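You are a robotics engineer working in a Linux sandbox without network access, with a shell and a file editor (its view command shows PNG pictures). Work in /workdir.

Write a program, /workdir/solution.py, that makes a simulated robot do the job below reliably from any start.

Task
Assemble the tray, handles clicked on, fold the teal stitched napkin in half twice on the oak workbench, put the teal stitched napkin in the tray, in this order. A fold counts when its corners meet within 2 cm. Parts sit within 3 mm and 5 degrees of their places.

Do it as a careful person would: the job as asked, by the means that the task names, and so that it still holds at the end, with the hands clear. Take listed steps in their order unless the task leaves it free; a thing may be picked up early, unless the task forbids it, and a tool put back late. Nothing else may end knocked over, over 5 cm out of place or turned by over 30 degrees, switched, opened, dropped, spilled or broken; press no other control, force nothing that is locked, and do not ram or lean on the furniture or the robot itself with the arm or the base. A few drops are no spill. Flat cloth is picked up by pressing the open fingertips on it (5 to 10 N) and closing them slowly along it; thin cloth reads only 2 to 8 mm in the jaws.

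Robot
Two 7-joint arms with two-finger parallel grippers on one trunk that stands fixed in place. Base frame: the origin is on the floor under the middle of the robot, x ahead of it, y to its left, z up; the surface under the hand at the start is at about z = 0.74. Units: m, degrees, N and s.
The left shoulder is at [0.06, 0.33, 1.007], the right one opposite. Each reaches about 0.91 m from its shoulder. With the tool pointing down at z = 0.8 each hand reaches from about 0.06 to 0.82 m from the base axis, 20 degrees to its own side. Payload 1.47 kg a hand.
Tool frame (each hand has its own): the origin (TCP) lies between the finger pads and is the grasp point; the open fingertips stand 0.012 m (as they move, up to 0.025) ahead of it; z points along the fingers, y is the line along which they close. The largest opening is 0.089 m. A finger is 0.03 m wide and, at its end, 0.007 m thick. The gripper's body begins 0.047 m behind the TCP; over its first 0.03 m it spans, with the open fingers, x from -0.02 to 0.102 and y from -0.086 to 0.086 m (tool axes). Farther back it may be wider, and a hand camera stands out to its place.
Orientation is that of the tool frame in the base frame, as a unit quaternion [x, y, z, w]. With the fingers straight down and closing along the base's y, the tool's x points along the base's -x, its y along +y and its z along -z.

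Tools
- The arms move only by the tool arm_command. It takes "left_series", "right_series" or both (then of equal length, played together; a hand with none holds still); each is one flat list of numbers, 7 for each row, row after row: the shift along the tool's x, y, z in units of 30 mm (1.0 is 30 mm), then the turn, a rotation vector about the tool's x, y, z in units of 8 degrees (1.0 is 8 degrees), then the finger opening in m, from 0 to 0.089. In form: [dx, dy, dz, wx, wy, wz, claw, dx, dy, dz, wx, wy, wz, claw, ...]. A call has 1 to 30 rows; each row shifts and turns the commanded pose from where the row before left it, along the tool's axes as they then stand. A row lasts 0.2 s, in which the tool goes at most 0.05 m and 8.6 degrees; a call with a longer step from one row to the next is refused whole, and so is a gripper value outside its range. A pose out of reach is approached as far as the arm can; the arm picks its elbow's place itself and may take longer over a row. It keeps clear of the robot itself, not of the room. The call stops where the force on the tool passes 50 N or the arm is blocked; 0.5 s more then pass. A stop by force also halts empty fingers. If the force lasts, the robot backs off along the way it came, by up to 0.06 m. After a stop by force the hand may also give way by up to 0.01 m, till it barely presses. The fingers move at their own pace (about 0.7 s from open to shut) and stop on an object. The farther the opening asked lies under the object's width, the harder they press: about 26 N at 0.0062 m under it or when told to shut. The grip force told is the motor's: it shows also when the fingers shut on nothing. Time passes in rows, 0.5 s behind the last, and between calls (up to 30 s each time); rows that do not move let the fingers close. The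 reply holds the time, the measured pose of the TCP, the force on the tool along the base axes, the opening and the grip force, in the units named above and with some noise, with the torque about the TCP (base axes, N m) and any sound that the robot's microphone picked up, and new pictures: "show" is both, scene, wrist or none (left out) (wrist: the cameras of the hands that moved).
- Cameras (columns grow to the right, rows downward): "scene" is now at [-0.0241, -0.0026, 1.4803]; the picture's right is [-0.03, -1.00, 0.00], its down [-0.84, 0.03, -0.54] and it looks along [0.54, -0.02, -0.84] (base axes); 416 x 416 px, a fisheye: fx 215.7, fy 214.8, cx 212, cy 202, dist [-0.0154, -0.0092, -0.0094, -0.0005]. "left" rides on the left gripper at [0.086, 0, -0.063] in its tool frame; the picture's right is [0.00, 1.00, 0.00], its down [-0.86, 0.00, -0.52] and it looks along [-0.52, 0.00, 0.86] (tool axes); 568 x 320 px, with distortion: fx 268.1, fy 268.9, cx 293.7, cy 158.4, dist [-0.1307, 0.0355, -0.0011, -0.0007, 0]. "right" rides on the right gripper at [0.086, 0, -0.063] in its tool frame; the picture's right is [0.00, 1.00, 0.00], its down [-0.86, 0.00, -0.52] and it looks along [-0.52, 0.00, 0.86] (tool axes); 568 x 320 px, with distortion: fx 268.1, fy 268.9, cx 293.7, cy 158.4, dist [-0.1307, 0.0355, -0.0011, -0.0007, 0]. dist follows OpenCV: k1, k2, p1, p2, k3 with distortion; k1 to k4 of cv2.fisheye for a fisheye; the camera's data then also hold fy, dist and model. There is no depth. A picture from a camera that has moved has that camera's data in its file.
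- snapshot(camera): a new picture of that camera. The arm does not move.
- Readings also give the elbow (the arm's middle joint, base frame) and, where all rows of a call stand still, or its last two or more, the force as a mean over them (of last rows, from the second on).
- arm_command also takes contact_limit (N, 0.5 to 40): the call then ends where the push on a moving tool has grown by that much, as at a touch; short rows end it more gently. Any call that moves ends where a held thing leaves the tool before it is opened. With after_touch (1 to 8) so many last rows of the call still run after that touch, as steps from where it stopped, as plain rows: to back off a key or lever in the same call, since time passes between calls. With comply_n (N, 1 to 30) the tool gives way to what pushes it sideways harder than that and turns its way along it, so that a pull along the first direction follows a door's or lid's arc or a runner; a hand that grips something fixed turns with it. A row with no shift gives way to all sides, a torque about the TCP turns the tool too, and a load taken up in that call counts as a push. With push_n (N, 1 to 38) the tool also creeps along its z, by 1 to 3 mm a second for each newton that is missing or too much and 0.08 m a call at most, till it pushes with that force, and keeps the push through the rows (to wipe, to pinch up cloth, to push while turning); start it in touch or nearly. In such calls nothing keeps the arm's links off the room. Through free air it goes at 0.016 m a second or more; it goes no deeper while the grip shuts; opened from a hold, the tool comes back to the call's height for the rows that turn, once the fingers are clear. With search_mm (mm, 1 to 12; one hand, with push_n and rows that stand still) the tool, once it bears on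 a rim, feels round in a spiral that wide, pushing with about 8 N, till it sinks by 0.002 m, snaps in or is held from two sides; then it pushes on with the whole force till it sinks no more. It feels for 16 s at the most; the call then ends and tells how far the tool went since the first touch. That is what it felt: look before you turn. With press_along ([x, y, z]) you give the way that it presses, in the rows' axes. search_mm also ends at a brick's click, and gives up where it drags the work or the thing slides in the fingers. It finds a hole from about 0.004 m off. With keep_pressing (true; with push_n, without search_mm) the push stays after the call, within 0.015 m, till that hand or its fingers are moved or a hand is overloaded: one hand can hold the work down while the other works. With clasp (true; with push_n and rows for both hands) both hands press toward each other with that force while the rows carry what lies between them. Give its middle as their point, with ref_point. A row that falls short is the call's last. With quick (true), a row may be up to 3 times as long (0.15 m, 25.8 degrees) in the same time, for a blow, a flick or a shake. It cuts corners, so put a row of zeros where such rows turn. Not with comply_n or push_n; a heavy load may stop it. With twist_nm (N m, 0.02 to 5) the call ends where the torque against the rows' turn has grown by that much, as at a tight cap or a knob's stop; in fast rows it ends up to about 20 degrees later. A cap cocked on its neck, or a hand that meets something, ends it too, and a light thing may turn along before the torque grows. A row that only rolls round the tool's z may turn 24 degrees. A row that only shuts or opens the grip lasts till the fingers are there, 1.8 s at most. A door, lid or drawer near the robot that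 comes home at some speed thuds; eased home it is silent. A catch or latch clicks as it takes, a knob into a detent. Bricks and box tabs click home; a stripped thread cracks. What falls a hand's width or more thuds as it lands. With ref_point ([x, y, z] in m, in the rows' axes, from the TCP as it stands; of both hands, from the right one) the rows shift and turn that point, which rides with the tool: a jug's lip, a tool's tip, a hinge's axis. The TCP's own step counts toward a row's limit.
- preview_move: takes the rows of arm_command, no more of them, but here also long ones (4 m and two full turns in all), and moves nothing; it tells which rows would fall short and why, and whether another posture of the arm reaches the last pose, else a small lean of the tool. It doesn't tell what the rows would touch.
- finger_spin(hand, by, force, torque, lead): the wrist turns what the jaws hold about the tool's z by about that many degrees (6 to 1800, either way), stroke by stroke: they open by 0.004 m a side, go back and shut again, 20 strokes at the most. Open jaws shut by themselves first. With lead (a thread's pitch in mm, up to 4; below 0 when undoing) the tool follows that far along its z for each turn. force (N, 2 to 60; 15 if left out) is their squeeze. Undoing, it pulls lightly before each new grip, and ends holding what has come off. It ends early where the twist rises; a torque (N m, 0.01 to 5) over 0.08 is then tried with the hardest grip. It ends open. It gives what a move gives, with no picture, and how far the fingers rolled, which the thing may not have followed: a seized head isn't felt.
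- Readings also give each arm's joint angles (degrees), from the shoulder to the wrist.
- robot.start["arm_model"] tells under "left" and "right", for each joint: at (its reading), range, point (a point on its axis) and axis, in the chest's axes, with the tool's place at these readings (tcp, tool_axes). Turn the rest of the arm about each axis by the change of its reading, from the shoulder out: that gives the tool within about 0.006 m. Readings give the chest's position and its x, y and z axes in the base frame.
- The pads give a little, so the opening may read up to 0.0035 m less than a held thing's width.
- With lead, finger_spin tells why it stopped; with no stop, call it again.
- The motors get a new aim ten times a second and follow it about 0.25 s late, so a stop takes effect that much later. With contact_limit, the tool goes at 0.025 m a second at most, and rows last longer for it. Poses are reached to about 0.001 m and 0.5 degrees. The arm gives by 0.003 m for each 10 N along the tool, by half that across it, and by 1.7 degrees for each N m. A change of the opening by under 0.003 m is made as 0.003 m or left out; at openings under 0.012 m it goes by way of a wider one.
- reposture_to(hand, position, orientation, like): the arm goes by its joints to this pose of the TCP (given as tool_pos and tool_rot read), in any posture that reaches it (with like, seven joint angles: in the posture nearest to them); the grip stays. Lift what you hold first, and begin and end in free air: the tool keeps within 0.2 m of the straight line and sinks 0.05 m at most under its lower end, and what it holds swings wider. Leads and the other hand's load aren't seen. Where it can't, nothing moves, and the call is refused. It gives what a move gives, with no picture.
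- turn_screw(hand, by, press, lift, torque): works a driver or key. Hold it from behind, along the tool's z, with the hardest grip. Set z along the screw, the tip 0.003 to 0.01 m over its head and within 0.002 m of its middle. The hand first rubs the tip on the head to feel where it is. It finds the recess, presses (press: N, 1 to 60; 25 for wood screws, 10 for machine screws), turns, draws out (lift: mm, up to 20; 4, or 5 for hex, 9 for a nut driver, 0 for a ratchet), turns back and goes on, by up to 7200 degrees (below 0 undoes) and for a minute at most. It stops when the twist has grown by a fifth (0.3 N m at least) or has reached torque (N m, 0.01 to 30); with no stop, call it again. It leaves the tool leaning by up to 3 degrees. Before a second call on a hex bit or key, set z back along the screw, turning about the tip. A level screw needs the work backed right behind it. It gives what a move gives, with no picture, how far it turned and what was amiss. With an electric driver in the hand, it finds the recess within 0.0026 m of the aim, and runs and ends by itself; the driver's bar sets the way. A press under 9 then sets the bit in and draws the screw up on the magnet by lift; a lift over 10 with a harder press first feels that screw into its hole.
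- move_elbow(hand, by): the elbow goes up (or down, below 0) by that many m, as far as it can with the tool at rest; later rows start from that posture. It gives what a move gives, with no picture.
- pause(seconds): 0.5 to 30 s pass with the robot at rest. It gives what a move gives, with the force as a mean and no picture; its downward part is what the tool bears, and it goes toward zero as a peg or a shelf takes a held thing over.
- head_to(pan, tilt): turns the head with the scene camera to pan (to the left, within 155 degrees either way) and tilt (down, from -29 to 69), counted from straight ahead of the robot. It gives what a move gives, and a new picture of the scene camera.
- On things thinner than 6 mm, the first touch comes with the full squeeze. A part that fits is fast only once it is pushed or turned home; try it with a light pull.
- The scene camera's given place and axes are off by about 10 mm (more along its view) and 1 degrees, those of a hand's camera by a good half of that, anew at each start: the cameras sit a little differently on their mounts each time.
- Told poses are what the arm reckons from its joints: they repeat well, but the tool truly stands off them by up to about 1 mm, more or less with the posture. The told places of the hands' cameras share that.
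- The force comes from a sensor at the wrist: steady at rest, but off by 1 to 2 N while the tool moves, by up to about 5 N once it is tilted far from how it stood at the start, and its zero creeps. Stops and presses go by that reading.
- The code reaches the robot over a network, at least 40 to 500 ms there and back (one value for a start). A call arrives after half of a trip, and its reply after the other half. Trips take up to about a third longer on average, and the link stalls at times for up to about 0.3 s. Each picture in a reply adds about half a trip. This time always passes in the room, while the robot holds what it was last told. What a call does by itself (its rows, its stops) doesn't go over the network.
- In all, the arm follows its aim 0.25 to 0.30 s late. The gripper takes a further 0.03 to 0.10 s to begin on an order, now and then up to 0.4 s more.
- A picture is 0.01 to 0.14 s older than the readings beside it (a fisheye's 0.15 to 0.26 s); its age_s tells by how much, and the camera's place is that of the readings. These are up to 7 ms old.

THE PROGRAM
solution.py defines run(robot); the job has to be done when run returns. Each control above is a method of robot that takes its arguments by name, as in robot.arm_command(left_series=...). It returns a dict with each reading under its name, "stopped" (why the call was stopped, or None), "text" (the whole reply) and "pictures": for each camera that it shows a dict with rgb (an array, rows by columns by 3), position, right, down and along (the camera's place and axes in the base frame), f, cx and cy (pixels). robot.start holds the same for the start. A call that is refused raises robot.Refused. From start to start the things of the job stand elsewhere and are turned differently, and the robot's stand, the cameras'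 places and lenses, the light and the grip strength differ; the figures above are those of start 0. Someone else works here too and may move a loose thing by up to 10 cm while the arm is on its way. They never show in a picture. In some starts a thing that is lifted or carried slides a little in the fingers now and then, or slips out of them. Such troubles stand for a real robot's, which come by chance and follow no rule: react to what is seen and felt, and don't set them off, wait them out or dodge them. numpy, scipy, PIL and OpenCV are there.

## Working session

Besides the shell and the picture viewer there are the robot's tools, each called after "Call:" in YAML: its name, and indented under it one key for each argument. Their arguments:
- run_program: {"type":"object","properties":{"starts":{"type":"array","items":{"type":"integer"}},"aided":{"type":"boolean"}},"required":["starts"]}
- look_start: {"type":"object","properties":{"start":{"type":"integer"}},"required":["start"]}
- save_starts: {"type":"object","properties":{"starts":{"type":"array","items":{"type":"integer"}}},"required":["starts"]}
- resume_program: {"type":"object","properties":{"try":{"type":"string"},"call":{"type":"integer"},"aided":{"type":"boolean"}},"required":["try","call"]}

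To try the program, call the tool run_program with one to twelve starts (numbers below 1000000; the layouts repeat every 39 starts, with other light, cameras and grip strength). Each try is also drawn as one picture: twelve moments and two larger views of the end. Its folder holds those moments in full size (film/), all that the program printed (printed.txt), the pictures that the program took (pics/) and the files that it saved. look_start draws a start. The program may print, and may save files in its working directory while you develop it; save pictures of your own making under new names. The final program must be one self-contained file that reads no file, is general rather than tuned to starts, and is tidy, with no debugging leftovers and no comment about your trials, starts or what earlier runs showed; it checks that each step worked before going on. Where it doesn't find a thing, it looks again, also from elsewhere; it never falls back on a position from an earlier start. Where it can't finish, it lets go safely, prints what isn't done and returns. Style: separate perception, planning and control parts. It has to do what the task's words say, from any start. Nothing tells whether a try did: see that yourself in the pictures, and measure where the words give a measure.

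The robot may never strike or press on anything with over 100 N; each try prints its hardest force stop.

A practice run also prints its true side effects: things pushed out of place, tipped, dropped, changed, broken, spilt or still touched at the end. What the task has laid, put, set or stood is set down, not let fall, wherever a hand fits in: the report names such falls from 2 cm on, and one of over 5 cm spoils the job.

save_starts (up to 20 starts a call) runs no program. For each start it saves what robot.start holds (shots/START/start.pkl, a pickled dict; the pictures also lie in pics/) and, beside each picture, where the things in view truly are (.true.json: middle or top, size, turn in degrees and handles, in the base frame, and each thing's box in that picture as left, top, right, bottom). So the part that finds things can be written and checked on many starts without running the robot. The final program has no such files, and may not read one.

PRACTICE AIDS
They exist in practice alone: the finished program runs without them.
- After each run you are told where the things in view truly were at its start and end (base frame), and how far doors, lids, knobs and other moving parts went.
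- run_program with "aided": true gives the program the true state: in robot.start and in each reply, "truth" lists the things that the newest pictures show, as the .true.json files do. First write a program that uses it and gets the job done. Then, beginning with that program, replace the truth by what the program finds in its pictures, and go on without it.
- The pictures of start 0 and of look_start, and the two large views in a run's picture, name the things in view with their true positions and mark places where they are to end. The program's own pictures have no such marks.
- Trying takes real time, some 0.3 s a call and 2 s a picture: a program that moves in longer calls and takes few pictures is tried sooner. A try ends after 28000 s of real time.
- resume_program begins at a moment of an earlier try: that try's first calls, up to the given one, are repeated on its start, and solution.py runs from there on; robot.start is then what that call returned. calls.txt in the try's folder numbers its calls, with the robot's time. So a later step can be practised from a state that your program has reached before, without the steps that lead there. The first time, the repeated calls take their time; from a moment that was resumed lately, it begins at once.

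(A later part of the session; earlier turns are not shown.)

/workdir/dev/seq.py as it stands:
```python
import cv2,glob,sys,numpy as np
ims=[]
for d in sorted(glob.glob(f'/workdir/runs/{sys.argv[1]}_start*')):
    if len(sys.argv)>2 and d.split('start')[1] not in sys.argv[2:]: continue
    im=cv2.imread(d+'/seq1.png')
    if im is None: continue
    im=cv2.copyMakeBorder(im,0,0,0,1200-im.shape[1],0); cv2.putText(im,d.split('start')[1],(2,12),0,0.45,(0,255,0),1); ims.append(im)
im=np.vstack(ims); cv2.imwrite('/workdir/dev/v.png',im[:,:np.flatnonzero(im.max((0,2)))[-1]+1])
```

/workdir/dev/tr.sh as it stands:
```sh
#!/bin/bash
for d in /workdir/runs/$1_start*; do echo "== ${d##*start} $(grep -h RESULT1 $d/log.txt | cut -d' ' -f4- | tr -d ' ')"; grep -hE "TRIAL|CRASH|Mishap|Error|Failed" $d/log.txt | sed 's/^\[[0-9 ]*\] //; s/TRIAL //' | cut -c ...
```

Call:
run_program:
  starts: [1001,1003,1004,1007,1008,1009,1012,1013,1021,1027,1030,1033]
  aided: true

```text
start 1001: the program ran to its end; ended at 339 s after 134 calls; force stops 0; side effects: none; picture: runs/070_start1001/film.png
truly, at the start (base frame, m): notched tray side middle [0.688, -0.12, 0.767], turned 0.0 degrees; plain tray side middle [0.688, -0.166, 0.763], turned 0.0 degrees; notched tray side middle [0.688, -0.212, 0.767], turned 0.0 degrees; plain tray side middle [0.688, -0.258, 0.763], turned 0.0 degrees; brass handle middle [0.76, -0.419, 0.744], turned 0.0 degrees; brass handle middle [0.618, -0.29, 0.75], turned -179.0 degrees; teal stitched napkin middle [0.702, 0.335, 0.741], its own corners [[0.848, 0.231, 0.741], [0.809, 0.472, 0.742], [0.565, 0.435, 0.741], [0.603, 0.194, 0.743]], 100% lying open; oak workbench top [0.698, -0.29, 0.74], turned -90.0 degrees; tray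 top [0.688, 0.025, 0.754], turned -90.0 degrees; napkin tray middle [0.688, 0.025, 0.75], turned -90.0 degrees
truly, at the end (base frame, m): notched tray side middle [0.688, -0.12, 0.767], turned 0.0 degrees; plain tray side middle [0.688, -0.166, 0.763], turned 0.0 degrees; notched tray side middle [0.688, -0.212, 0.767], turned 0.0 degrees; plain tray side middle [0.688, -0.258, 0.763], turned 0.0 degrees; teal stitched napkin middle [0.399, 0.285, 0.75], its own corners [[0.343, 0.254, 0.741], [0.334, 0.256, 0.748], [0.335, 0.254, 0.742], [0.339, 0.257, 0.741]], 22% lying open; oak workbench top [0.698, -0.29, 0.74], turned -90.0 degrees; tray top [0.688, 0.025, 0.754], turned -90.0 degrees

start 1003: the program ran to its end; ended at 298 s after 132 calls; force stops 0; side effects: none; picture: runs/070_start1003/film.png
truly, at the start (base frame, m): notched tray side middle [0.688, -0.22, 0.767], turned 0.0 degrees; plain tray side middle [0.688, -0.266, 0.763], turned 0.0 degrees; notched tray side middle [0.688, -0.312, 0.767], turned 0.0 degrees; plain tray side middle [0.688, -0.358, 0.763], turned 0.0 degrees; brass handle middle [0.774, -0.397, 0.75], turned 38.0 degrees; brass handle middle [0.612, -0.443, 0.75], turned -71.0 degrees; teal stitched napkin middle [0.705, 0.242, 0.741], its own corners [[0.85, 0.137, 0.741], [0.813, 0.378, 0.742], [0.568, 0.343, 0.741], [0.606, 0.101, 0.743]], 100% lying open; oak workbench top [0.698, -0.39, 0.74], turned -90.0 degrees; tray top [0.688, -0.075, 0.754], turned -90.0 degrees; tray parts board middle [0.688, -0.21, 0.751], turned -90.0 degrees; napkin tray middle [0.688, -0.075, 0.75], turned -90.0 degrees
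truly, at the end (base frame, m): notched tray side middle [0.688, -0.22, 0.767], turned 0.0 degrees; plain tray side middle [0.688, -0.266, 0.763], turned 0.0 degrees; notched tray side middle [0.688, -0.312, 0.767], turned 0.0 degrees; plain tray side middle [0.688, -0.358, 0.763], turned 0.0 degrees; teal stitched napkin middle [0.397, 0.182, 0.75], its own corners [[0.344, 0.151, 0.742], [0.339, 0.159, 0.743], [0.341, 0.158, 0.749], [0.337, 0.16, 0.741]], 21% lying open; oak workbench top [0.698, -0.39, 0.74], turned -90.0 degrees; tray top [0.688, -0.075, 0.754], turned -90.0 degrees; tray parts board middle [0.688, -0.21, 0.751], turned -90.0 degrees

start 1004: the program ran to its end; ended at 328 s after 138 calls; force stops 0; side effects: none; picture: runs/070_start1004/film.png
truly, at the start (base frame, m): notched tray side middle [0.688, -0.22, 0.767], turned 0.0 degrees; plain tray side middle [0.688, -0.266, 0.763], turned 0.0 degrees; notched tray side middle [0.688, -0.312, 0.767], turned 0.0 degrees; plain tray side middle [0.688, -0.358, 0.763], turned 0.0 degrees; brass handle middle [0.711, -0.244, 0.75], turned -4.0 degrees; brass handle middle [0.662, -0.448, 0.75], turned -177.0 degrees; teal stitched napkin middle [0.642, 0.268, 0.741], its own corners [[0.789, 0.165, 0.741], [0.748, 0.406, 0.742], [0.504, 0.367, 0.741], [0.545, 0.126, 0.743]], 100% lying open; oak workbench top [0.698, -0.39, 0.74], turned -90.0 degrees; tray top [0.688, -0.075, 0.754], turned -90.0 degrees
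truly, at the end (base frame, m): notched tray side middle [0.688, -0.22, 0.767], turned 0.0 degrees; plain tray side middle [0.688, -0.266, 0.763], turned 0.0 degrees; notched tray side middle [0.688, -0.312, 0.767], turned 0.0 degrees; plain tray side middle [0.688, -0.358, 0.763], turned 0.0 degrees; teal stitched napkin middle [0.399, 0.184, 0.75], its own corners [[0.342, 0.17, 0.741], [0.334, 0.151, 0.758], [0.338, 0.156, 0.741], [0.337, 0.169, 0.741]], 22% lying open; oak workbench top [0.698, -0.39, 0.74], turned -90.0 degrees; tray top [0.688, -0.075, 0.754], turned -90.0 degrees; tray parts board middle [0.688, -0.21, 0.751], turned -90.0 degrees

start 1007: the program ran to its end; ended at 316 s after 138 calls; force stops 0; side effects: none; picture: runs/070_start1007/film.png
truly, at the start (base frame, m): notched tray side middle [0.638, -0.12, 0.767], turned 0.0 degrees; plain tray side middle [0.638, -0.166, 0.763], turned 0.0 degrees; notched tray side middle [0.638, -0.212, 0.767], turned 0.0 degrees; plain tray side middle [0.638, -0.258, 0.763], turned 0.0 degrees; brass handle middle [0.678, -0.37, 0.748], turned -46.0 degrees; brass handle middle [0.52, -0.302, 0.748], turned -77.0 degrees; teal stitched napkin middle [0.581, 0.319, 0.741], its own corners [[0.732, 0.224, 0.741], [0.68, 0.462, 0.742], [0.438, 0.412, 0.741], [0.491, 0.173, 0.743]], 100% lying open; oak workbench top [0.648, -0.29, 0.74], turned -90.0 degrees; tray top [0.638, 0.025, 0.754], turned -90.0 degrees; tray parts board middle [0.638, -0.11, 0.751], turned -90.0 degrees; napkin tray middle [0.638, 0.025, 0.75], turned -90.0 degrees
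truly, at the end (base frame, m): notched tray side middle [0.638, -0.12, 0.767], turned 0.0 degrees; plain tray side middle [0.638, -0.166, 0.763], turned 0.0 degrees; notched tray side middle [0.638, -0.212, 0.767], turned 0.0 degrees; plain tray side middle [0.638, -0.258, 0.763], turned 0.0 degrees; brass handle middle [0.52, -0.302, 0.748], turned -77.0 degrees; teal stitched napkin middle [0.394, 0.278, 0.75], its own corners [[0.336, 0.264, 0.741], [0.329, 0.26, 0.743], [0.329, 0.263, 0.742], [0.332, 0.272, 0.741]], 22% lying open; oak workbench top [0.648, -0.29, 0.74], turned -90.0 degrees; tray top [0.638, 0.025, 0.754], turned -90.0 degrees; napkin tray middle [0.638, 0.025, 0.75], turned -90.0 degrees

start 1008: the program ran to its end; ended at 328 s after 134 calls; force stops 0; side effects: none; picture: runs/070_start1008/film.png
truly, at the start (base frame, m): notched tray side middle [0.638, -0.17, 0.767], turned 0.0 degrees; plain tray side middle [0.638, -0.216, 0.763], turned 0.0 degrees; notched tray side middle [0.638, -0.262, 0.767], turned 0.0 degrees; plain tray side middle [0.638, -0.308, 0.763], turned 0.0 degrees; brass handle middle [0.688, -0.238, 0.764], turned -4.0 degrees; brass handle middle [0.567, -0.393, 0.75], turned -41.0 degrees; teal stitched napkin middle [0.648, 0.294, 0.741], its own corners [[0.814, 0.228, 0.741], [0.718, 0.453, 0.742], [0.49, 0.358, 0.741], [0.587, 0.134, 0.743]], 100% lying open; oak workbench top [0.648, -0.34, 0.74], turned -90.0 degrees; tray top [0.638, -0.025, 0.754], turned -90.0 degrees; tray parts board middle [0.638, -0.16, 0.751], turned -90.0 degrees; napkin tray middle [0.638, -0.025, 0.75], turned -90.0 degrees
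truly, at the end (base frame, m): notched tray side middle [0.638, -0.17, 0.767], turned 0.0 degrees; plain tray side middle [0.638, -0.216, 0.763], turned 0.0 degrees; notched tray side middle [0.638, -0.262, 0.767], turned 0.0 degrees; plain tray side middle [0.638, -0.308, 0.763], turned 0.0 degrees; brass handle middle [0.567, -0.393, 0.75], turned -41.0 degrees; teal stitched napkin middle [0.399, 0.232, 0.75], its own corners [[0.358, 0.223, 0.741], [0.341, 0.198, 0.741], [0.356, 0.215, 0.74], [0.352, 0.227, 0.746]], 22% lying open; oak workbench top [0.648, -0.34, 0.74], turned -90.0 degrees; tray top [0.638, -0.025, 0.754], turned -90.0 degrees; napkin tray middle [0.638, -0.025, 0.75], turned -90.0 degrees

start 1009: the program ran to its end; ended at 307 s after 143 calls; force stops 0; side effects: none; picture: runs/070_start1009/film.png
truly, at the start (base frame, m): notched tray side middle [0.588, -0.17, 0.767], turned 0.0 degrees; plain tray side middle [0.588, -0.216, 0.763], turned 0.0 degrees; notched tray side middle [0.588, -0.262, 0.767], turned 0.0 degrees; plain tray side middle [0.588, -0.308, 0.763], turned 0.0 degrees; brass handle middle [0.648, -0.483, 0.744], turned 136.0 degrees; brass handle middle [0.53, -0.418, 0.748], turned 174.0 degrees; teal stitched napkin middle [0.615, 0.316, 0.741], its own corners [[0.74, 0.188, 0.741], [0.745, 0.432, 0.742], [0.498, 0.439, 0.741], [0.493, 0.195, 0.743]], 100% lying open; oak workbench top [0.598, -0.34, 0.74], turned -90.0 degrees; tray top [0.588, -0.025, 0.754], turned -90.0 degrees; tray parts board middle [0.588, -0.16, 0.751], turned -90.0 degrees; napkin tray middle [0.588, -0.025, 0.75], turned -90.0 degrees
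truly, at the end (base frame, m): notched tray side middle [0.588, -0.17, 0.767], turned 0.0 degrees; plain tray side middle [0.588, -0.216, 0.763], turned 0.0 degrees; notched tray side middle [0.588, -0.262, 0.767], turned 0.0 degrees; plain tray side middle [0.588, -0.308, 0.763], turned 0.0 degrees; brass handle middle [0.53, -0.418, 0.748], turned 174.0 degrees; teal stitched napkin middle [0.403, 0.227, 0.746], its own corners [[0.354, 0.173, 0.741], [0.336, 0.188, 0.743], [0.343, 0.172, 0.746], [0.349, 0.166, 0.748]], 27% lying open; oak workbench top [0.598, -0.34, 0.74], turned -90.0 degrees; tray top [0.588, -0.025, 0.754], turned -90.0 degrees; napkin tray middle [0.588, -0.025, 0.75], turned -90.0 degrees; tray parts board middle [0.588, -0.16, 0.751], turned -90.0 degrees

start 1012: the program ran to its end; ended at 280 s after 138 calls; force stops 0; side effects: none; picture: runs/070_start1012/film.png
truly, at the start (base frame, m): notched tray side middle [0.588, -0.17, 0.767], turned 0.0 degrees; plain tray side middle [0.588, -0.216, 0.763], turned 0.0 degrees; notched tray side middle [0.588, -0.262, 0.767], turned 0.0 degrees; plain tray side middle [0.588, -0.308, 0.763], turned 0.0 degrees; brass handle middle [0.648, -0.419, 0.748], turned 168.0 degrees; brass handle middle [0.578, -0.427, 0.747], turned -51.0 degrees; teal stitched napkin middle [0.633, 0.295, 0.741], its own corners [[0.772, 0.182, 0.741], [0.748, 0.425, 0.742], [0.502, 0.403, 0.741], [0.526, 0.16, 0.743]], 100% lying open; oak workbench top [0.598, -0.34, 0.74], turned -90.0 degrees; tray top [0.588, -0.025, 0.754], turned -90.0 degrees; tray parts board middle [0.588, -0.16, 0.751], turned -90.0 degrees; napkin tray middle [0.588, -0.025, 0.75], turned -90.0 degrees
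truly, at the end (base frame, m): notched tray side middle [0.588, -0.17, 0.767], turned 0.0 degrees; plain tray side middle [0.588, -0.216, 0.763], turned 0.0 degrees; notched tray side middle [0.588, -0.262, 0.767], turned 0.0 degrees; plain tray side middle [0.588, -0.308, 0.763], turned 0.0 degrees; brass handle middle [0.578, -0.427, 0.747], turned -51.0 degrees; teal stitched napkin middle [0.4, 0.235, 0.751], its own corners [[0.348, 0.22, 0.74], [0.337, 0.216, 0.743], [0.339, 0.213, 0.741], [0.34, 0.221, 0.741]], 21% lying open; oak workbench top [0.598, -0.34, 0.74], turned -90.0 degrees; tray top [0.588, -0.025, 0.754], turned -90.0 degrees; napkin tray middle [0.588, -0.025, 0.75], turned -90.0 degrees; tray parts board middle [0.588, -0.16, 0.751], turned -90.0 degrees

start 1013: the program ran to its end; ended at 361 s after 139 calls; force stops 0; side effects: none; picture: runs/070_start1013/film.png
truly, at the start (base frame, m): notched tray side middle [0.588, -0.22, 0.767], turned 0.0 degrees; plain tray side middle [0.588, -0.266, 0.763], turned 0.0 degrees; notched tray side middle [0.588, -0.312, 0.767], turned 0.0 degrees; plain tray side middle [0.588, -0.358, 0.763], turned 0.0 degrees; brass handle middle [0.684, -0.529, 0.744], turned 111.0 degrees; brass handle middle [0.485, -0.404, 0.75], turned 67.0 degrees; teal stitched napkin middle [0.637, 0.259, 0.741], its own corners [[0.779, 0.15, 0.741], [0.749, 0.393, 0.742], [0.503, 0.364, 0.741], [0.534, 0.122, 0.743]], 100% lying open; oak workbench top [0.598, -0.39, 0.74], turned -90.0 degrees; tray top [0.588, -0.075, 0.754], turned -90.0 degrees; napkin tray middle [0.588, -0.075, 0.75], turned -90.0 degrees
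truly, at the end (base frame, m): notched tray side middle [0.588, -0.22, 0.767], turned 0.0 degrees; plain tray side middle [0.588, -0.266, 0.763], turned 0.0 degrees; notched tray side middle [0.588, -0.312, 0.767], turned 0.0 degrees; plain tray side middle [0.588, -0.358, 0.763], turned 0.0 degrees; brass handle middle [0.485, -0.404, 0.75], turned 67.0 degrees; teal stitched napkin middle [0.397, 0.183, 0.752], its own corners [[0.338, 0.171, 0.74], [0.335, 0.167, 0.75], [0.334, 0.16, 0.743], [0.335, 0.159, 0.742]], 21% lying open; oak workbench top [0.598, -0.39, 0.74], turned -90.0 degrees; tray top [0.588, -0.075, 0.754], turned -90.0 degrees; napkin tray middle [0.588, -0.075, 0.75], turned -90.0 degrees; tray parts board middle [0.588, -0.21, 0.751], turned -90.0 degrees

start 1021: the program ran to its end; ended at 319 s after 134 calls; force stops 0; side effects: none; picture: runs/070_start1021/film.png
truly, at the start (base frame, m): notched tray side middle [0.588, -0.22, 0.767], turned 0.0 degrees; plain tray side middle [0.588, -0.266, 0.763], turned 0.0 degrees; notched tray side middle [0.588, -0.312, 0.767], turned 0.0 degrees; plain tray side middle [0.588, -0.358, 0.763], turned 0.0 degrees; brass handle middle [0.609, -0.177, 0.757], turned -108.0 degrees; brass handle middle [0.479, -0.405, 0.75], turned -11.0 degrees; teal stitched napkin middle [0.559, 0.209, 0.741], its own corners [[0.667, 0.066, 0.741], [0.703, 0.308, 0.742], [0.459, 0.346, 0.741], [0.424, 0.104, 0.743]], 100% lying open; oak workbench top [0.598, -0.39, 0.74], turned -90.0 degrees; tray top [0.588, -0.075, 0.754], turned -90.0 degrees; napkin tray middle [0.588, -0.075, 0.75], turned -90.0 degrees
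truly, at the end (base frame, m): notched tray side middle [0.588, -0.22, 0.767], turned 0.0 degrees; plain tray side middle [0.588, -0.266, 0.763], turned 0.0 degrees; notched tray side middle [0.588, -0.312, 0.767], turned 0.0 degrees; plain tray side middle [0.588, -0.358, 0.763], turned 0.0 degrees; brass handle middle [0.479, -0.405, 0.75], turned -11.0 degrees; teal stitched napkin middle [0.397, 0.174, 0.749], its own corners [[0.337, 0.187, 0.741], [0.333, 0.157, 0.743], [0.334, 0.159, 0.741], [0.329, 0.171, 0.741]], 22% lying open; oak workbench top [0.598, -0.39, 0.74], turned -90.0 degrees; tray top [0.588, -0.075, 0.754], turned -90.0 degrees; napkin tray middle [0.588, -0.075, 0.75], turned -90.0 degrees; tray parts board middle [0.588, -0.21, 0.751], turned -90.0 degrees

start 1027: the program ran to its end; ended at 341 s after 149 calls; force stops 0; side effects: none; picture: runs/070_start1027/film.png
truly, at the start (base frame, m): notched tray side middle [0.588, -0.22, 0.767], turned 0.0 degrees; plain tray side middle [0.588, -0.266, 0.763], turned 0.0 degrees; notched tray side middle [0.588, -0.312, 0.767], turned 0.0 degrees; plain tray side middle [0.588, -0.358, 0.763], turned 0.0 degrees; brass handle middle [0.758, -0.283, 0.744], turned -58.0 degrees; brass handle middle [0.502, -0.395, 0.75], turned -167.0 degrees; teal stitched napkin middle [0.577, 0.235, 0.741], its own corners [[0.739, 0.159, 0.741], [0.658, 0.389, 0.742], [0.424, 0.31, 0.741], [0.505, 0.079, 0.743]], 100% lying open; oak workbench top [0.598, -0.39, 0.74], turned -90.0 degrees; tray top [0.588, -0.075, 0.754], turned -90.0 degrees; tray parts board middle [0.588, -0.21, 0.751], turned -90.0 degrees; napkin tray middle [0.588, -0.075, 0.75], turned -90.0 degrees
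truly, at the end (base frame, m): notched tray side middle [0.588, -0.22, 0.767], turned 0.0 degrees; plain tray side middle [0.588, -0.266, 0.763], turned 0.0 degrees; notched tray side middle [0.588, -0.312, 0.767], turned 0.0 degrees; plain tray side middle [0.588, -0.358, 0.763], turned 0.0 degrees; brass handle middle [0.502, -0.395, 0.75], turned -167.0 degrees; teal stitched napkin middle [0.399, 0.177, 0.751], its own corners [[0.34, 0.167, 0.741], [0.336, 0.164, 0.744], [0.351, 0.157, 0.741], [0.335, 0.165, 0.742]], 22% lying open; oak workbench top [0.598, -0.39, 0.74], turned -90.0 degrees; tray top [0.588, -0.075, 0.754], turned -90.0 degrees; napkin tray middle [0.588, -0.075, 0.75], turned -90.0 degrees; tray parts board middle [0.588, -0.21, 0.751], turned -90.0 degrees

start 1030: the program ran to its end; ended at 326 s after 134 calls; force stops 0; side effects: none; picture: runs/070_start1030/film.png
truly, at the start (base frame, m): notched tray side middle [0.688, -0.27, 0.767], turned 0.0 degrees; plain tray side middle [0.688, -0.316, 0.763], turned 0.0 degrees; notched tray side middle [0.688, -0.362, 0.767], turned 0.0 degrees; plain tray side middle [0.688, -0.408, 0.763], turned 0.0 degrees; brass handle middle [0.762, -0.494, 0.75], turned -5.0 degrees; brass handle middle [0.584, -0.502, 0.75], turned -127.0 degrees; teal stitched napkin middle [0.745, 0.173, 0.741], its own corners [[0.827, 0.014, 0.741], [0.903, 0.246, 0.742], [0.669, 0.325, 0.741], [0.593, 0.093, 0.743]], 100% lying open; oak workbench top [0.698, -0.44, 0.74], turned -90.0 degrees; tray top [0.688, -0.125, 0.754], turned -90.0 degrees; napkin tray middle [0.688, -0.125, 0.75], turned -90.0 degrees
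truly, at the end (base frame, m): notched tray side middle [0.688, -0.27, 0.767], turned 0.0 degrees; plain tray side middle [0.688, -0.316, 0.763], turned 0.0 degrees; notched tray side middle [0.688, -0.362, 0.767], turned 0.0 degrees; plain tray side middle [0.688, -0.408, 0.763], turned 0.0 degrees; brass handle middle [0.584, -0.502, 0.75], turned -127.0 degrees; teal stitched napkin middle [0.397, 0.131, 0.75], its own corners [[0.339, 0.111, 0.741], [0.33, 0.103, 0.757], [0.336, 0.11, 0.741], [0.334, 0.11, 0.742]], 23% lying open; oak workbench top [0.698, -0.44, 0.74], turned -90.0 degrees; tray top [0.688, -0.125, 0.754], turned -90.0 degrees; tray parts board middle [0.688, -0.26, 0.751], turned -90.0 degrees

start 1033: the program ran to its end; ended at 428 s after 161 calls; force stops 0; side effects: none; picture: runs/070_start1033/film.png
truly, at the start (base frame, m): notched tray side middle [0.588, -0.17, 0.767], turned 0.0 degrees; plain tray side middle [0.588, -0.216, 0.763], turned 0.0 degrees; notched tray side middle [0.588, -0.262, 0.767], turned 0.0 degrees; plain tray side middle [0.588, -0.308, 0.763], turned 0.0 degrees; brass handle middle [0.742, -0.368, 0.744], turned -120.0 degrees; brass handle middle [0.47, -0.368, 0.749], turned -149.0 degrees; teal stitched napkin middle [0.633, 0.275, 0.741], its own corners [[0.797, 0.204, 0.741], [0.709, 0.431, 0.742], [0.478, 0.345, 0.741], [0.566, 0.117, 0.743]], 100% lying open; oak workbench top [0.598, -0.34, 0.74], turned -90.0 degrees; tray top [0.588, -0.025, 0.754], turned -90.0 degrees; napkin tray middle [0.588, -0.025, 0.75], turned -90.0 degrees; tray parts board middle [0.588, -0.16, 0.751], turned -90.0 degrees
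truly, at the end (base frame, m): notched tray side middle [0.588, -0.17, 0.767], turned 0.0 degrees; plain tray side middle [0.588, -0.216, 0.763], turned 0.0 degrees; notched tray side middle [0.588, -0.262, 0.767], turned 0.0 degrees; plain tray side middle [0.588, -0.308, 0.763], turned 0.0 degrees; brass handle middle [0.47, -0.368, 0.749], turned -149.0 degrees; teal stitched napkin middle [0.397, 0.226, 0.75], its own corners [[0.333, 0.202, 0.741], [0.332, 0.209, 0.744], [0.338, 0.207, 0.742], [0.331, 0.21, 0.741]], 22% lying open; oak workbench top [0.598, -0.34, 0.74], turned -90.0 degrees; tray top [0.588, -0.025, 0.754], turned -90.0 degrees; napkin tray middle [0.588, -0.025, 0.75], turned -90.0 degrees; tray parts board middle [0.588, -0.16, 0.751], turned -90.0 degrees
```

```bash
cd /workdir; dev/tr.sh 070; python3 dev/seq.py 070
```

```text
== 1001 [[2,-1],[0,-1]]w[3.2,3.2]
[-34, -9, 89, 6] 11[[-3,5,4],[-6,1,2],[3,-3,-1],[-3,3,1]]z15
w8.4 16[[-6,8,2],[-8,2,0],[4,-5,0],[-4,5,-1]]z20 d[-1,-3] a0.94
w7.3 13[[-7,2,7],[-7,3,1],[3,-4,-1],[-3,4,0]]z36 d[0,-2] a0.82
w6.3 12[[-7,1,7],[-6,-2,1],[2,-2,0],[-2,2,0]]z35 d[-2,-2] a0.80
== 1003 [[2,0],[0,0]]w[3.2,1.6]
[-34, -6, 89, 6] 15[[3,1,4],[6,-9,-1],[3,-3,-1],[-3,3,1]]z15
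w7.3 14[[-4,3,4],[-1,-7,2],[5,-5,-1],[-5,5,0]]z21 d[-1,-1] a0.95
w7.3 12[[-5,2,1],[-1,-7,3],[4,-4,0],[-5,4,-1]]z25 d[0,2] a0.90
w6.7 11[[-2,4,1],[1,3,7],[3,-5,0],[-4,5,-1]]z35 d[-6,-6] a0.77
== 1004 [[5,1],[-3,2]]w[1.5,3.2]
[-34, -9, 89, 6] 12[[1,3,4],[4,-8,0],[2,-3,-1],[-2,3,1]]z15
w7.1 10[[-6,3,3],[-3,-6,3],[3,-4,0],[-3,4,0]]z34 d[-1,0] a0.85
w4.4 26[[-5,-19,17],[-1,-9,0],[3,1,0],[-3,-1,0]]z35 d[-3,-5] a0.82
w6.0 27[[-6,-19,17],[-2,-14,0],[3,1,0],[-3,-1,0]]z38 d[-2,-5] a0.81
== 1007 [[2,-1],[0,-1]]w[2.1,2.8]
[-34, -6, 89, 6] 11[[2,-2,3],[0,-8,0],[3,-3,-1],[-3,3,1]]z13
w8.0 12[[-2,1,5],[-4,-7,2],[4,-4,-1],[-5,4,1]]z18 d[1,-3] a0.96
w4.4 11[[-4,2,2],[-3,-5,2],[4,-4,0],[-4,4,-1]]z30 d[-2,0] a0.85
w5.3 13[[-5,-8,2],[-5,-5,1],[2,-4,0],[-2,4,0]]z36 d[-5,-8] a0.79
== 1008 [[3,1],[-1,0]]w[1.5,1.5]
[-34, -9, 89, 6] 9[[-4,2,4],[-3,-6,0],[3,-2,-1],[-3,3,0]]z13
w7.2 24[[-15,-6,2],[-10,-14,3],[1,-8,1],[-1,8,0]]z33 d[-12,-6] a0.83
w4.4 20[[-13,-7,2],[-3,-13,3],[4,-7,1],[-4,7,-1]]z33 d[0,-7] a0.82
w6.1 31[[-14,-27,-3],[1,-10,-4],[3,-2,-3],[-3,2,2]]z34 d[-2,-4] a0.81
== 1009 [[4,0],[0,0]]w[1.9,2.4]
[-34, -6, 89, 6] 27[[-7,24,3],[-3,8,1],[2,-2,-1],[-2,2,2]]z13
w6.7 24[[-12,18,-1],[-5,1,1],[2,5,-3],[-2,-4,2]]z23 d[-1,-2] a0.93
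w7.9 25[[-14,17,-1],[-7,1,2],[2,4,-3],[-2,-4,3]]z21 d[1,0] a0.94
w8.4 26[[-15,19,-1],[-8,3,2],[3,4,-3],[-3,-3,4]]z21 d[1,-1] a0.95
== 1012 [[4,1],[-2,1]]w[1.9,1.6]
[-34, -6, 89, 6] 12[[2,0,4],[4,-8,0],[2,-2,-1],[-2,2,1]]z16
w7.7 11[[-3,2,5],[0,-7,2],[4,-4,-1],[-4,4,0]]z22 d[1,0] a0.95
w4.5 13[[-8,-4,2],[-6,-10,0],[4,-4,0],[-5,4,0]]z35 d[-4,-3] a0.80
w4.8 12[[-7,-5,3],[-5,-8,1],[4,-1,0],[-4,1,1]]z37 d[-3,-4] a0.77
== 1013 [[5,1],[0,0]]w[1.6,3.2]
[-34, -9, 89, 6] 14[[2,11,5],[-2,4,2],[2,-3,-1],[-2,3,1]]z14
w8.0 55[[-2,-21,0],[-5,-27,-1],[4,27,1],[-4,-26,-2]]z29 d[-1,0] a0.88
w6.8 14[[-1,1,6],[-3,-4,1],[2,7,0],[-2,-6,0]]z38 d[-1,0] a0.80
w6.0 13[[-2,2,9],[-3,-5,2],[2,6,-1],[-2,-6,1]]z40 d[-2,-3] a0.78
== 1021 [[1,0],[-1,-1]]w[3.2,2.4]
[-34, -13, 89, 6] 13[[3,9,3],[6,0,1],[2,-3,-1],[-2,3,2]]z17
w6.7 9[[2,3,3],[6,-3,1],[1,-3,0],[-1,3,0]]z19 d[-2,2] a0.96
w4.8 17[[3,-11,2],[4,-14,0],[2,3,0],[-2,-3,0]]z32 d[-4,-10] a0.85
w6.0 30[[0,-22,2],[1,-20,0],[4,8,0],[-4,-8,0]]z34 d[-6,-11] a0.81
== 1027 [[3,0],[-2,1]]w[1.4,2.9]
Mishap: a layer of the napkin stayed behind.
[-34, -13, 89, 6] 17[[-3,8,4],[4,-7,0],[4,-4,-1],[-4,4,1]]z16
w5.0 16[[-6,7,4],[3,-5,0],[4,-4,-1],[-4,4,0]]z35 d[-5,-3] a0.82
w4.3 48[[-16,-32,2],[4,-10,-1],[8,10,1],[-8,-10,-1]]z33 d[-6,-10] a0.84
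w6.8 18[[-2,-2,2],[13,-9,-1],[3,1,-1],[-3,-1,0]]z37 d[-6,-9] a0.80
== 1030 [[4,0],[0,-1]]w[1.9,3.2]
[-34, -13, 89, 6] 10[[-3,3,4],[1,-6,1],[2,-2,-1],[-2,3,0]]z14
w7.7 17[[-5,-5,1],[-3,-16,-1],[4,-1,-1],[-4,1,0]]z25 d[-3,-11] a0.92
w7.7 23[[-5,-15,15],[3,-1,-2],[3,0,-1],[-3,0,0]]z34 d[-2,-8] a0.86
w4.8 20[[-7,-8,15],[-1,-1,-1],[3,1,-1],[-3,-1,0]]z37 d[-5,-6] a0.84
== 1033 [[4,1],[-2,0]]w[2.1,2.1]
Mishap: a layer of the napkin stayed behind.
[-34, -13, 89, 6] 13[[0,-2,3],[10,-5,0],[1,-2,-1],[-1,2,1]]z21
w8.5 12[[-2,4,1],[8,-3,1],[1,-2,0],[-1,2,1]]z24 d[-3,-5] a0.94
w7.1 9[[-1,2,3],[6,-1,1],[1,-4,0],[-1,4,0]]z35 d[-6,-10] a0.84
w7.1 8[[0,3,3],[6,1,1],[1,-4,0],[-1,4,0]]z36 d[-5,-8] a0.83
```

View /workdir/dev/v.png

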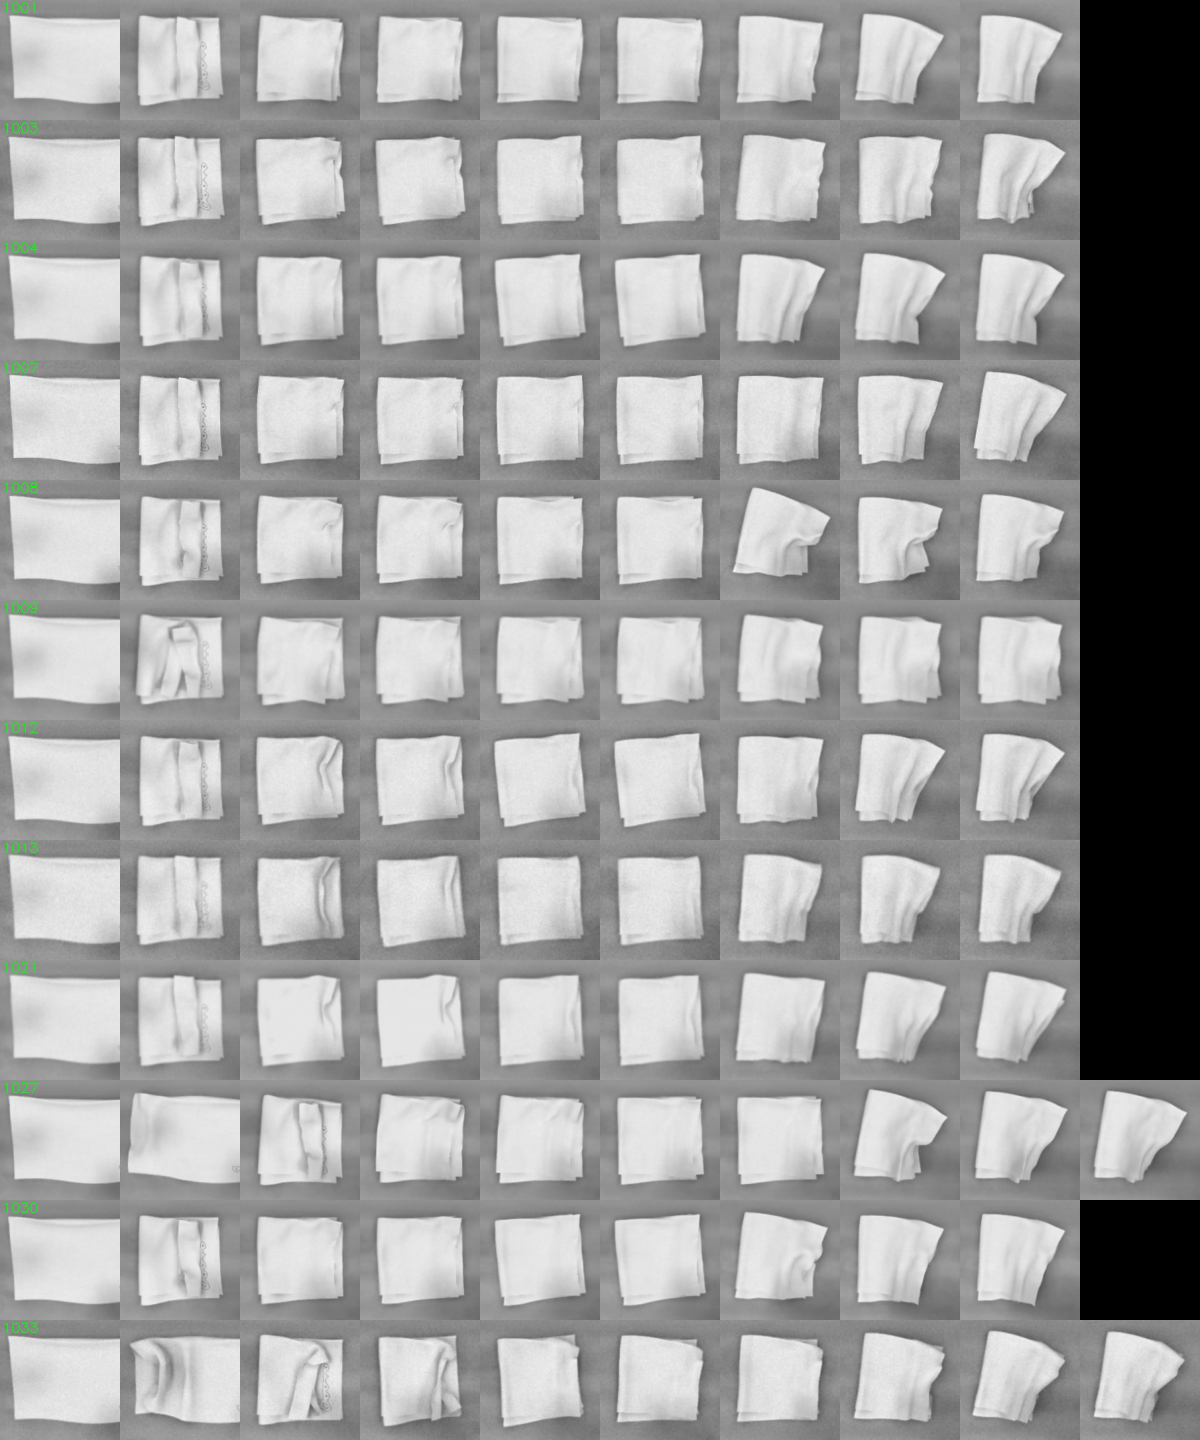

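```bash
cd /workdir; ls -t dev/*.py | head -40 | tr '\n' ' '; echo; grep -lE "diag|yaw ?\+ ?45|yaw ?- ?45|ang=|rot=" dev/*.py; grep -h VARIANT runs/*/log.txt runs/*/printed.txt 2>/dev/null | sed 's/^\[[0-9 ]*\] //' | sort | uniq -c | sort -rn | cut -c1-140 | head -90
```

```text
dev/sol.py dev/x_c.py dev/seq.py dev/h10.py dev/h13.py dev/h12.py dev/x_f.py dev/h11.py dev/x_d.py dev/devtools.py dev/sq2.py dev/sq.py dev/h9.py dev/c2.py dev/c1.py dev/final_061.py dev/t5.py dev/ed5.py dev/ed4.py dev/ed3.py dev/t4.py dev/ed2.py dev/ed1.py dev/t1.py dev/t3.py dev/t2.py dev/t_fs.py dev/sub.py dev/x_r.py dev/t_a.py dev/t_c.py dev/t_b.py dev/t_n1.py dev/t_o1.py dev/x_s4.py dev/x_s3.py dev/xt.py dev/x_s2.py dev/xs.py dev/xq.py 
dev/final_061.py
dev/sol.py
dev/t3.py
dev/xm.py
     10 VARIANT 
      8 VARIANT FLAP=0.037
      6 VARIANT op=0.04
      4 VARIANT y=7
      4 VARIANT y=2
      4 VARIANT y=1,op=78
      4 VARIANT x=-34,y=-9,op=89,f=6,back=10,n=3
      4 VARIANT x=-34,y=-6,op=89,f=6,back=10,n=3
      4 VARIANT x=-34,y=-13,op=89,f=6,back=10,n=3
      4 VARIANT STROKES=[(0.03,0.032),(-0.035,0.032),(0,0.046)]
      4 VARIANT STROKES=[(0,0.032),(-0.04,0.032),(0.04,0.032)]
      4 VARIANT STROKES=[(0,0.022),(-0.04,0.032),(0.04,0.032),(0,0.046)]
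      4 VARIANT DRY=3,DOUBLE=0.06,FLAP=0.04
      4 VARIANT DRY=3
      4 VARIANT DRY=1
      3 VARIANT x=-44,back=15
      3 VARIANT x=-34,back=12
      3 VARIANT x=-24,back=8
      3 VARIANT push=8
      3 VARIANT op=0.06
      3 VARIANT PROPPED=(0.0053,0.01),REOPEN=0.052
      3 VARIANT PROPPED=(0.0053,0.01)
      3 VARIANT FLAP=0.029
      3 VARIANT DOUBLE=0.052,FLAP=0.034
      3 VARIANT DOUBLE=0.04,FLAP=0.03,PROPPED=(0.0053,0.01),REOPEN=0.018
      2 VARIANT two=1
      2 VARIANT ten=0.003,op=0.05,op2=0.055
      2 VARIANT ten=0.002
      2 VARIANT seed=1
      2 VARIANT seed=0
      2 VARIANT push=3
      2 VARIANT op=0.04,asym=0
      2 VARIANT op=0.032
      2 VARIANT mode='peck',seed=4,att=4
      2 VARIANT mode='peck',seed=3,att=4
      2 VARIANT mode='peck',seed=2,att=4
      2 VARIANT mode='peck',seed=1,att=4
      2 VARIANT mode='peck',f=3,p=5,att=3
      2 VARIANT mode='peck',f=3,p=0,att=3
      2 VARIANT a=dict(op=0.06,first=0.03),b=dict(op=0.06,first=0.03)
      2 VARIANT DOUBLE=0.042,INSET=0.033
      2 VARIANT DOUBLE=0.042,INSET=0.028
      2 VARIANT DOUBLE=0.04,INSET=0.033
      2 VARIANT DOUBLE=0.04,INSET=0.028
      2 VARIANT DOUBLE=0.038,INSET=0.033
      2 VARIANT DOUBLE=0.038,INSET=0.028
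      2 VARIANT AT=(-0.008,-0.004),ANG=0,BROAD=0.089
      2 VARIANT AT=(-0.008,-0.004),ANG=0,BROAD=0.08
      2 VARIANT AT=(-0.004,-0.008),ANG=90,BROAD=0.089
      2 VARIANT AT=(-0.004,-0.008),ANG=90,BROAD=0.08
      1 VARIANT two=1,two3=1
      1 VARIANT two=1,two3=0
      1 VARIANT two=1,c=2,lean=25,ze=0.008,rel=0.02,mode=1
      1 VARIANT two=1,c=2,lean=25,ze=0.008,rel=0.012,mode=1,op=0.045
      1 VARIANT two=1,c=1,lean=10,ze=0.005,rel=0.016,mode=1,op=0.045
      1 VARIANT two=1,c=1
      1 VARIANT two=0,off=0.012,off3=0.012
      1 VARIANT two=0,off=0.0
      1 VARIANT two=0,c=2,off=0.02,lean=35,ze=0.008,rel=0.02,mode=1,op=0.045
      1 VARIANT two=0,c=2,lean=35,ze=0.008,rel=0.02,mode=1
      1 VARIANT two=0,c=2,lean=10,ze=0.005,rel=0.016,mode=1
      1 VARIANT two=0,c=1,off=0.03,lean=25,ze=0.006,rel=0.016,mode=1,op=0.045
      1 VARIANT two=0,c=1,lean=35,ze=0.008,rel=0.012,mode=1
      1 VARIANT two=0,c=1
      1 VARIANT two=0
      1 VARIANT sp=7,offs=(0.03,0.03,-0.03)
      1 VARIANT sp=7
      1 VARIANT sp=3,offs=(0.04,-0.04,0)
      1 VARIANT sp=3,a=0.005,back=0.015,lean=30,offs=(0.03,-0.03,0.03)
      1 VARIANT sp=3,a=0.005,back=0.015
      1 VARIANT sp=3
      1 VARIANT sp=1.5,offs=(-0.04,0,0.04)
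      1 VARIANT sp=1.5
      1 VARIANT slow=2,op=0.06,op2=0.06,in3=0.008
      1 VARIANT slow=2,op=0.044,op2=0.044,in3=0.008,push=10
      1 VARIANT slow=2
      1 VARIANT slow=1
      1 VARIANT order='dcbadc'
      1 VARIANT order='dabcda'
      1 VARIANT order='cdabcd'
      1 VARIANT order='cbadcb'
      1 VARIANT order='bcdabc'
      1 VARIANT order='badcba'
      1 VARIANT order='adcbad'
      1 VARIANT order='abcdab'
      1 VARIANT op=0.08
      1 VARIANT op=0.07
      1 VARIANT op=0.062,ten=0.0015,sh=0.0015
      1 VARIANT op=0.055
      1 VARIANT op=0.046,a=-0.003
```

```bash
cd /workdir; grep -h VARIANT runs/*/log.txt runs/*/printed.txt 2>/dev/null | grep -E "ANG|AT=" | sed 's/^\[[0-9 ]*\] //' | sort | uniq -c; for f in $(grep -lE "VARIANT.*ANG" runs/*/log.txt); do echo "$f $(grep -h VARIANT $f | sed 's/^\[[0-9 ]*\] //') | $(grep -hE 'RESULT[23]' $f | sed 's/^\[[0-9 ]*\] //' | tr -d ' ' | tr '\n' ' ' | cut -c1-260)"; done; sed -n 1,200p src/50_control.py
```

```text
      1 VARIANT AT=(-0.004,-0.008),ANG=90,BROAD=0.065
      2 VARIANT AT=(-0.004,-0.008),ANG=90,BROAD=0.08
      2 VARIANT AT=(-0.004,-0.008),ANG=90,BROAD=0.089
      1 VARIANT AT=(-0.008,-0.004),ANG=0,BROAD=0.065
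      2 VARIANT AT=(-0.008,-0.004),ANG=0,BROAD=0.08
      2 VARIANT AT=(-0.008,-0.004),ANG=0,BROAD=0.089
runs/052_start0/log.txt VARIANT AT=(-0.008,-0.004),ANG=0,BROAD=0.089 | RESULT218[[2,12,12],[2,2,4],[0,-1,-1],[0,1,2]]z20 RESULT217[[0,10,12],[0,-2,4],[1,-1,-1],[0,1,2]]z15 RESULT318[[1,11,10],[-1,-1,4],[1,-3,-2],[0,3,1]]z31at[3,3]w8.1 
runs/052_start1/log.txt VARIANT AT=(-0.008,-0.004),ANG=0,BROAD=0.065 | RESULT212[[1,8,7],[-1,3,2],[0,-1,-1],[0,1,2]]z21 RESULT211[[0,7,7],[-1,1,2],[0,-1,-1],[0,1,2]]z15 RESULT333[[-1,-7,6],[-1,-14,1],[-2,17,-1],[1,-16,0]]z31at[1,1]w7.5 
runs/052_start11/log.txt VARIANT AT=(-0.004,-0.008),ANG=90,BROAD=0.089 | RESULT214[[7,9,6],[5,1,1],[1,-2,-1],[-1,2,2]]z21 RESULT212[[1,8,6],[3,-1,1],[2,-2,-1],[-2,2,1]]z15 RESULT315[[2,11,3],[-7,3,1],[3,-4,0],[-3,4,0]]z39at[1,4]w8.8 
runs/052_start12/log.txt VARIANT AT=(-0.008,-0.004),ANG=0,BROAD=0.08 | RESULT218[[7,5,9],[7,-10,-1],[5,-4,-1],[-5,4,1]]z27 RESULT220[[2,6,8],[7,-11,-1],[5,-4,-1],[-5,4,1]]z19 RESULT321[[0,6,9],[5,-12,0],[4,-4,-1],[-4,4,2]]z34at[2,1]w6.7 
runs/052_start2/log.txt VARIANT AT=(-0.008,-0.004),ANG=0,BROAD=0.08 | RESULT297[[2,96,4],[4,-1,3],[0,-1,-1],[0,1,2]]z32 RESULT283[[23,78,3],[3,-4,3],[0,0,-1],[0,0,2]]z19 RESULT379[[13,69,0],[3,-9,7],[-1,2,-1],[0,-2,2]]z36at[3,6]w3.6 
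runs/052_start21/log.txt VARIANT AT=(-0.004,-0.008),ANG=90,BROAD=0.08 | RESULT272[[-7,70,4],[-2,24,18],[1,-1,-1],[-1,1,2]]z26 RESULT283[[17,80,11],[1,8,12],[1,-1,-1],[-1,1,2]]z26 RESULT384[[74,-40,3],[21,-13,22],[0,1,-3],[0,-1,2]]z49at[-1,17]w6.4 
runs/052_start22/log.txt VARIANT AT=(-0.004,-0.008),ANG=90,BROAD=0.08 | RESULT215[[3,11,8],[2,4,4],[1,-1,-1],[-1,1,2]]z23 RESULT216[[3,11,9],[3,2,3],[0,-1,-1],[0,1,2]]z15 RESULT314[[9,1,7],[1,-4,2],[-2,-3,-1],[2,2,2]]z32at[0,4]w6.3 
runs/052_start24/log.txt VARIANT AT=(-0.004,-0.008),ANG=90,BROAD=0.065 | RESULT236[[1,28,21],[0,3,6],[0,-1,-1],[0,1,2]]z23 RESULT220[[7,12,14],[0,-1,4],[0,-1,-1],[0,1,2]]z20 
runs/052_start3/log.txt VARIANT AT=(-0.008,-0.004),ANG=0,BROAD=0.089 | RESULT215[[2,10,9],[1,3,2],[-1,-1,-1],[1,1,2]]z20 RESULT215[[4,10,9],[3,3,3],[-1,-1,-1],[1,1,2]]z16 RESULT315[[3,9,9],[3,2,3],[-1,-1,-1],[1,1,2]]z31at[3,-2]w7.3 
runs/052_start7/log.txt VARIANT AT=(-0.004,-0.008),ANG=90,BROAD=0.089 | RESULT221[[1,14,12],[2,5,3],[0,-2,-1],[0,2,2]]z20 RESULT220[[3,13,13],[2,2,4],[0,-1,-1],[0,1,2]]z16 RESULT316[[11,-3,9],[4,0,1],[-1,-1,-1],[0,0,0]]z36at[-1,-1]w7.6 


# ======================================================================================
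# Control
# ======================================================================================
SAG = 0.02  # how far a held part may slide down in the fingers unnoticed


class Link:
    """The robot's controls, and what it last told."""

    def __init__(self, robot):
        self.robot, self.readings, self.arms, self.heard = robot, dict(robot.start), [], ""

    def call(self, control, **arguments):
        try:
            reply = getattr(self.robot, control)(**arguments)
        except self.robot.Refused as refusal:
            raise Mishap(f"{control} was refused: {refusal}") from None
        self.readings.update(reply)
        self.heard = reply.get("heard", "")
        for arm in self.arms:
            arm.follow_load(reply["stopped"] or "")
        return reply

    def play(self, rows_of, **options):
        """Run each hand's rows, all together. Tells whether they ended at a touch."""
        count = len(next(iter(rows_of.values())))
        for first in range(0, count, 30):
            series = {f"{arm.hand}_series": np.ravel(rows[first:first + 30]).tolist() for arm, rows in rows_of.items()}
            reply = self.call("arm_command", **series, **options)
            stopped = reply["stopped"] or ""
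            if "as much as was asked" in stopped:
                return True
            if stopped:
                raise Mishap(stopped)
        return False

    def move(self, goals_of, step=0.045, rest=0, tries=1, **options):
        """Take each hand through its goals, in step with the other; tells whether that ended at a touch."""
        paths = {arm: [arm.pose] for arm in goals_of}
        for goals in zip(*goals_of.values()):
            count = max(len(arm.reach.between(paths[arm][-1], goal, step)) for arm, goal in zip(paths, goals))
            for arm, goal in zip(paths, goals):
                paths[arm] += arm.reach.between(paths[arm][-1], goal, step, count)
        touched = self.play({arm: arm.rows(path) + arm.still(rest) for arm, path in paths.items()}, **options)
        if touched or "push_n" in options or all(arm.is_at(path[-1]) for arm, path in paths.items()):
            return touched
        if not tries:
            raise FellShort("the arm fell short of a pose")
        return self.move({arm: path[-1:] for arm, path in paths.items()}, step, rest, tries - 1, **options)


class FellShort(Mishap):
    pass


class Arm:
    """One arm with its gripper and its camera."""

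    def __init__(self, link, hand):
        self.link, self.hand = link, hand
        self.reach, self.lens = Reach(link.readings, hand), Lens()
        self.opening = min(WIDE_OPEN, self.width)
        self.load = self.grasp = None
        link.arms.append(self)

    def read(self, name):
        return self.link.readings[f"{self.hand}_{name}"]

    @property
    def pose(self):
        return Pose(self.read("tool_pos"), Rotation.from_quat(self.read("tool_rot")).as_matrix())

    @property
    def force(self):
        return np.array(self.read("force"))

    @property
    def width(self):
        return self.read("grip_width")

    @property
    def is_wound_up(self):
        return abs(self.read("joint angles")[2]) > 60

    def is_at(self, goal):
        return length(goal.p - self.pose.p) < 0.012 and length(rotation_vector(goal.R @ self.pose.R.T)) < 0.06

    def boxes(self):
        return finger_boxes(self.pose, self.width) + body_boxes(self.pose)

    def outline(self, sag=0.0):
        """Points on the gripper and on the part that it holds, were that to slide down by `sag`, in the tool frame."""
        points = gripper_outline(round(max(self.opening, self.width), 3))
        if not self.load:
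            return points
        held = self.grasp.tool.inv()(self.load.outline)
        return np.r_[points, held, held - sag * self.pose.R[2]]

    def take_load(self, part, grasp):
        self.load, self.grasp, part.held = part, grasp, True

    def give_up_load(self):
        part, self.load = self.load, None
        part.held = any(arm.load is part for arm in self.link.arms)

    def follow_load(self, stopped):
        """Keep the held part's pose up to date, and notice when it is gone."""
        if self.load:
            part = self.load
            part.pose = self.pose @ self.grasp.tool.inv()
            if "left the tool" in stopped or self.width < self.grasp.width / 2:
                self.give_up_load()
                if not part.held:
                    part.pose = part.pose.raised(BENCH_LEVEL + 0.015 - part.middle[2])
                raise Mishap(f"a {part.kind} slipped out of the fingers")

    def rows(self, path):
        changes = [a.inv() @ b for a, b in zip(path, path[1:])]
        return [[*(change.p / 0.03), *(np.degrees(rotation_vector(change.R)) / 8.0), self.opening] for change in changes]

    def still(self, count):
        return [[0.0] * 6 + [self.opening]] * count

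    def move(self, *goals, **options):
        return self.link.move({self: goals}, **options)

    def line_up(self, goal):
        """Go to the goal and take out what is left of the error across the bench."""
        for _ in range(3):
            self.move(goal, step=0.012, rest=2)
            if np.abs(goal.p - self.pose.p)[:2].max() < 0.55 * MM:
                break

    def feel_towards(self, goal, force, step=3 * MM):
        """Go slowly towards the goal; tells whether the tool touched something on the way."""
        return self.move(goal, step=step, contact_limit=force)

    def press_down(self, force, *goals, rest=4, step=0.5 * MM):
        """Push straight down with the force, while sliding through the goals if there are any."""
        self.move(*goals, step=step, rest=rest, push_n=force, press_along=(self.pose.R.T @ -Z).tolist())

    def grip(self, opening):
        self.opening = float(np.clip(opening, 0.0, WIDE_OPEN))
        self.link.play({self: self.still(1)})

    def reposture(self, goal):
        """Go to the pose with the elbow up and the wrist in the middle of its range."""
        like = np.clip(self.reach.angles(goal), *self.reach.limits.T)
        self.link.call("reposture_to", hand=self.hand, position=goal.p.tolist(),
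                       orientation=Rotation.from_matrix(goal.R).as_quat().tolist(), like=like.tolist())

    def look(self):
        picture = self.link.call("snapshot", camera=self.hand)["pictures"][self.hand]
        return View(picture, self.lens, self.width)


class Workplace:
    """Both arms and the head at the bench, with what is known to stand on it."""

    def __init__(self, robot):
        self.link = Link(robot)
        self.left, self.right = Arm(self.link, "left"), Arm(self.link, "right")
        self.head_lens, self.kit = Lens(), None

    def other(self, arm):
        return self.right if arm is self.left else self.left

    def solids(self, without=None):
        return self.kit.solids(without) if self.kit else []

    def parking(self, arm):
        return Pose([0.48, 0.52 * np.sign(arm.reach.shoulder[1]), BENCH_LEVEL + 0.24], tool_axes(0))

    def park(self, arm):
        self.travel(arm, self.parking(arm))

    def travel(self, arm, goal, rest=0):
        """Go to the goal clear of everything."""
        solids = self.solids(arm.load) + self.other(arm).boxes()
        if not arm.load and arm.is_wound_up:
            self.unwind(arm)
        try:
            arm.move(*plan_route(arm.reach, arm.pose, goal, arm.outline(SAG), solids), rest=rest)
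        except FellShort:
            if arm.load:
                raise
            self.unwind(arm)
            arm.move(*plan_route(arm.reach, arm.pose, goal, arm.outline(), solids), rest=rest)

    def unwind(self, arm):
        """Rise into free air and bring the elbow back up."""
        high = Pose(at_level(arm.pose.p, max(arm.pose.p[2], BENCH_LEVEL + 0.2)), arm.pose.R)
        try:
            arm.move(high)
        except FellShort:
            pass
        outward = at_level(arm.pose.p - arm.reach.shoulder, 0.0)
        above = arm.reach.shoulder + unit(outward) * np.clip(length(outward), 0.4, 0.6)
```

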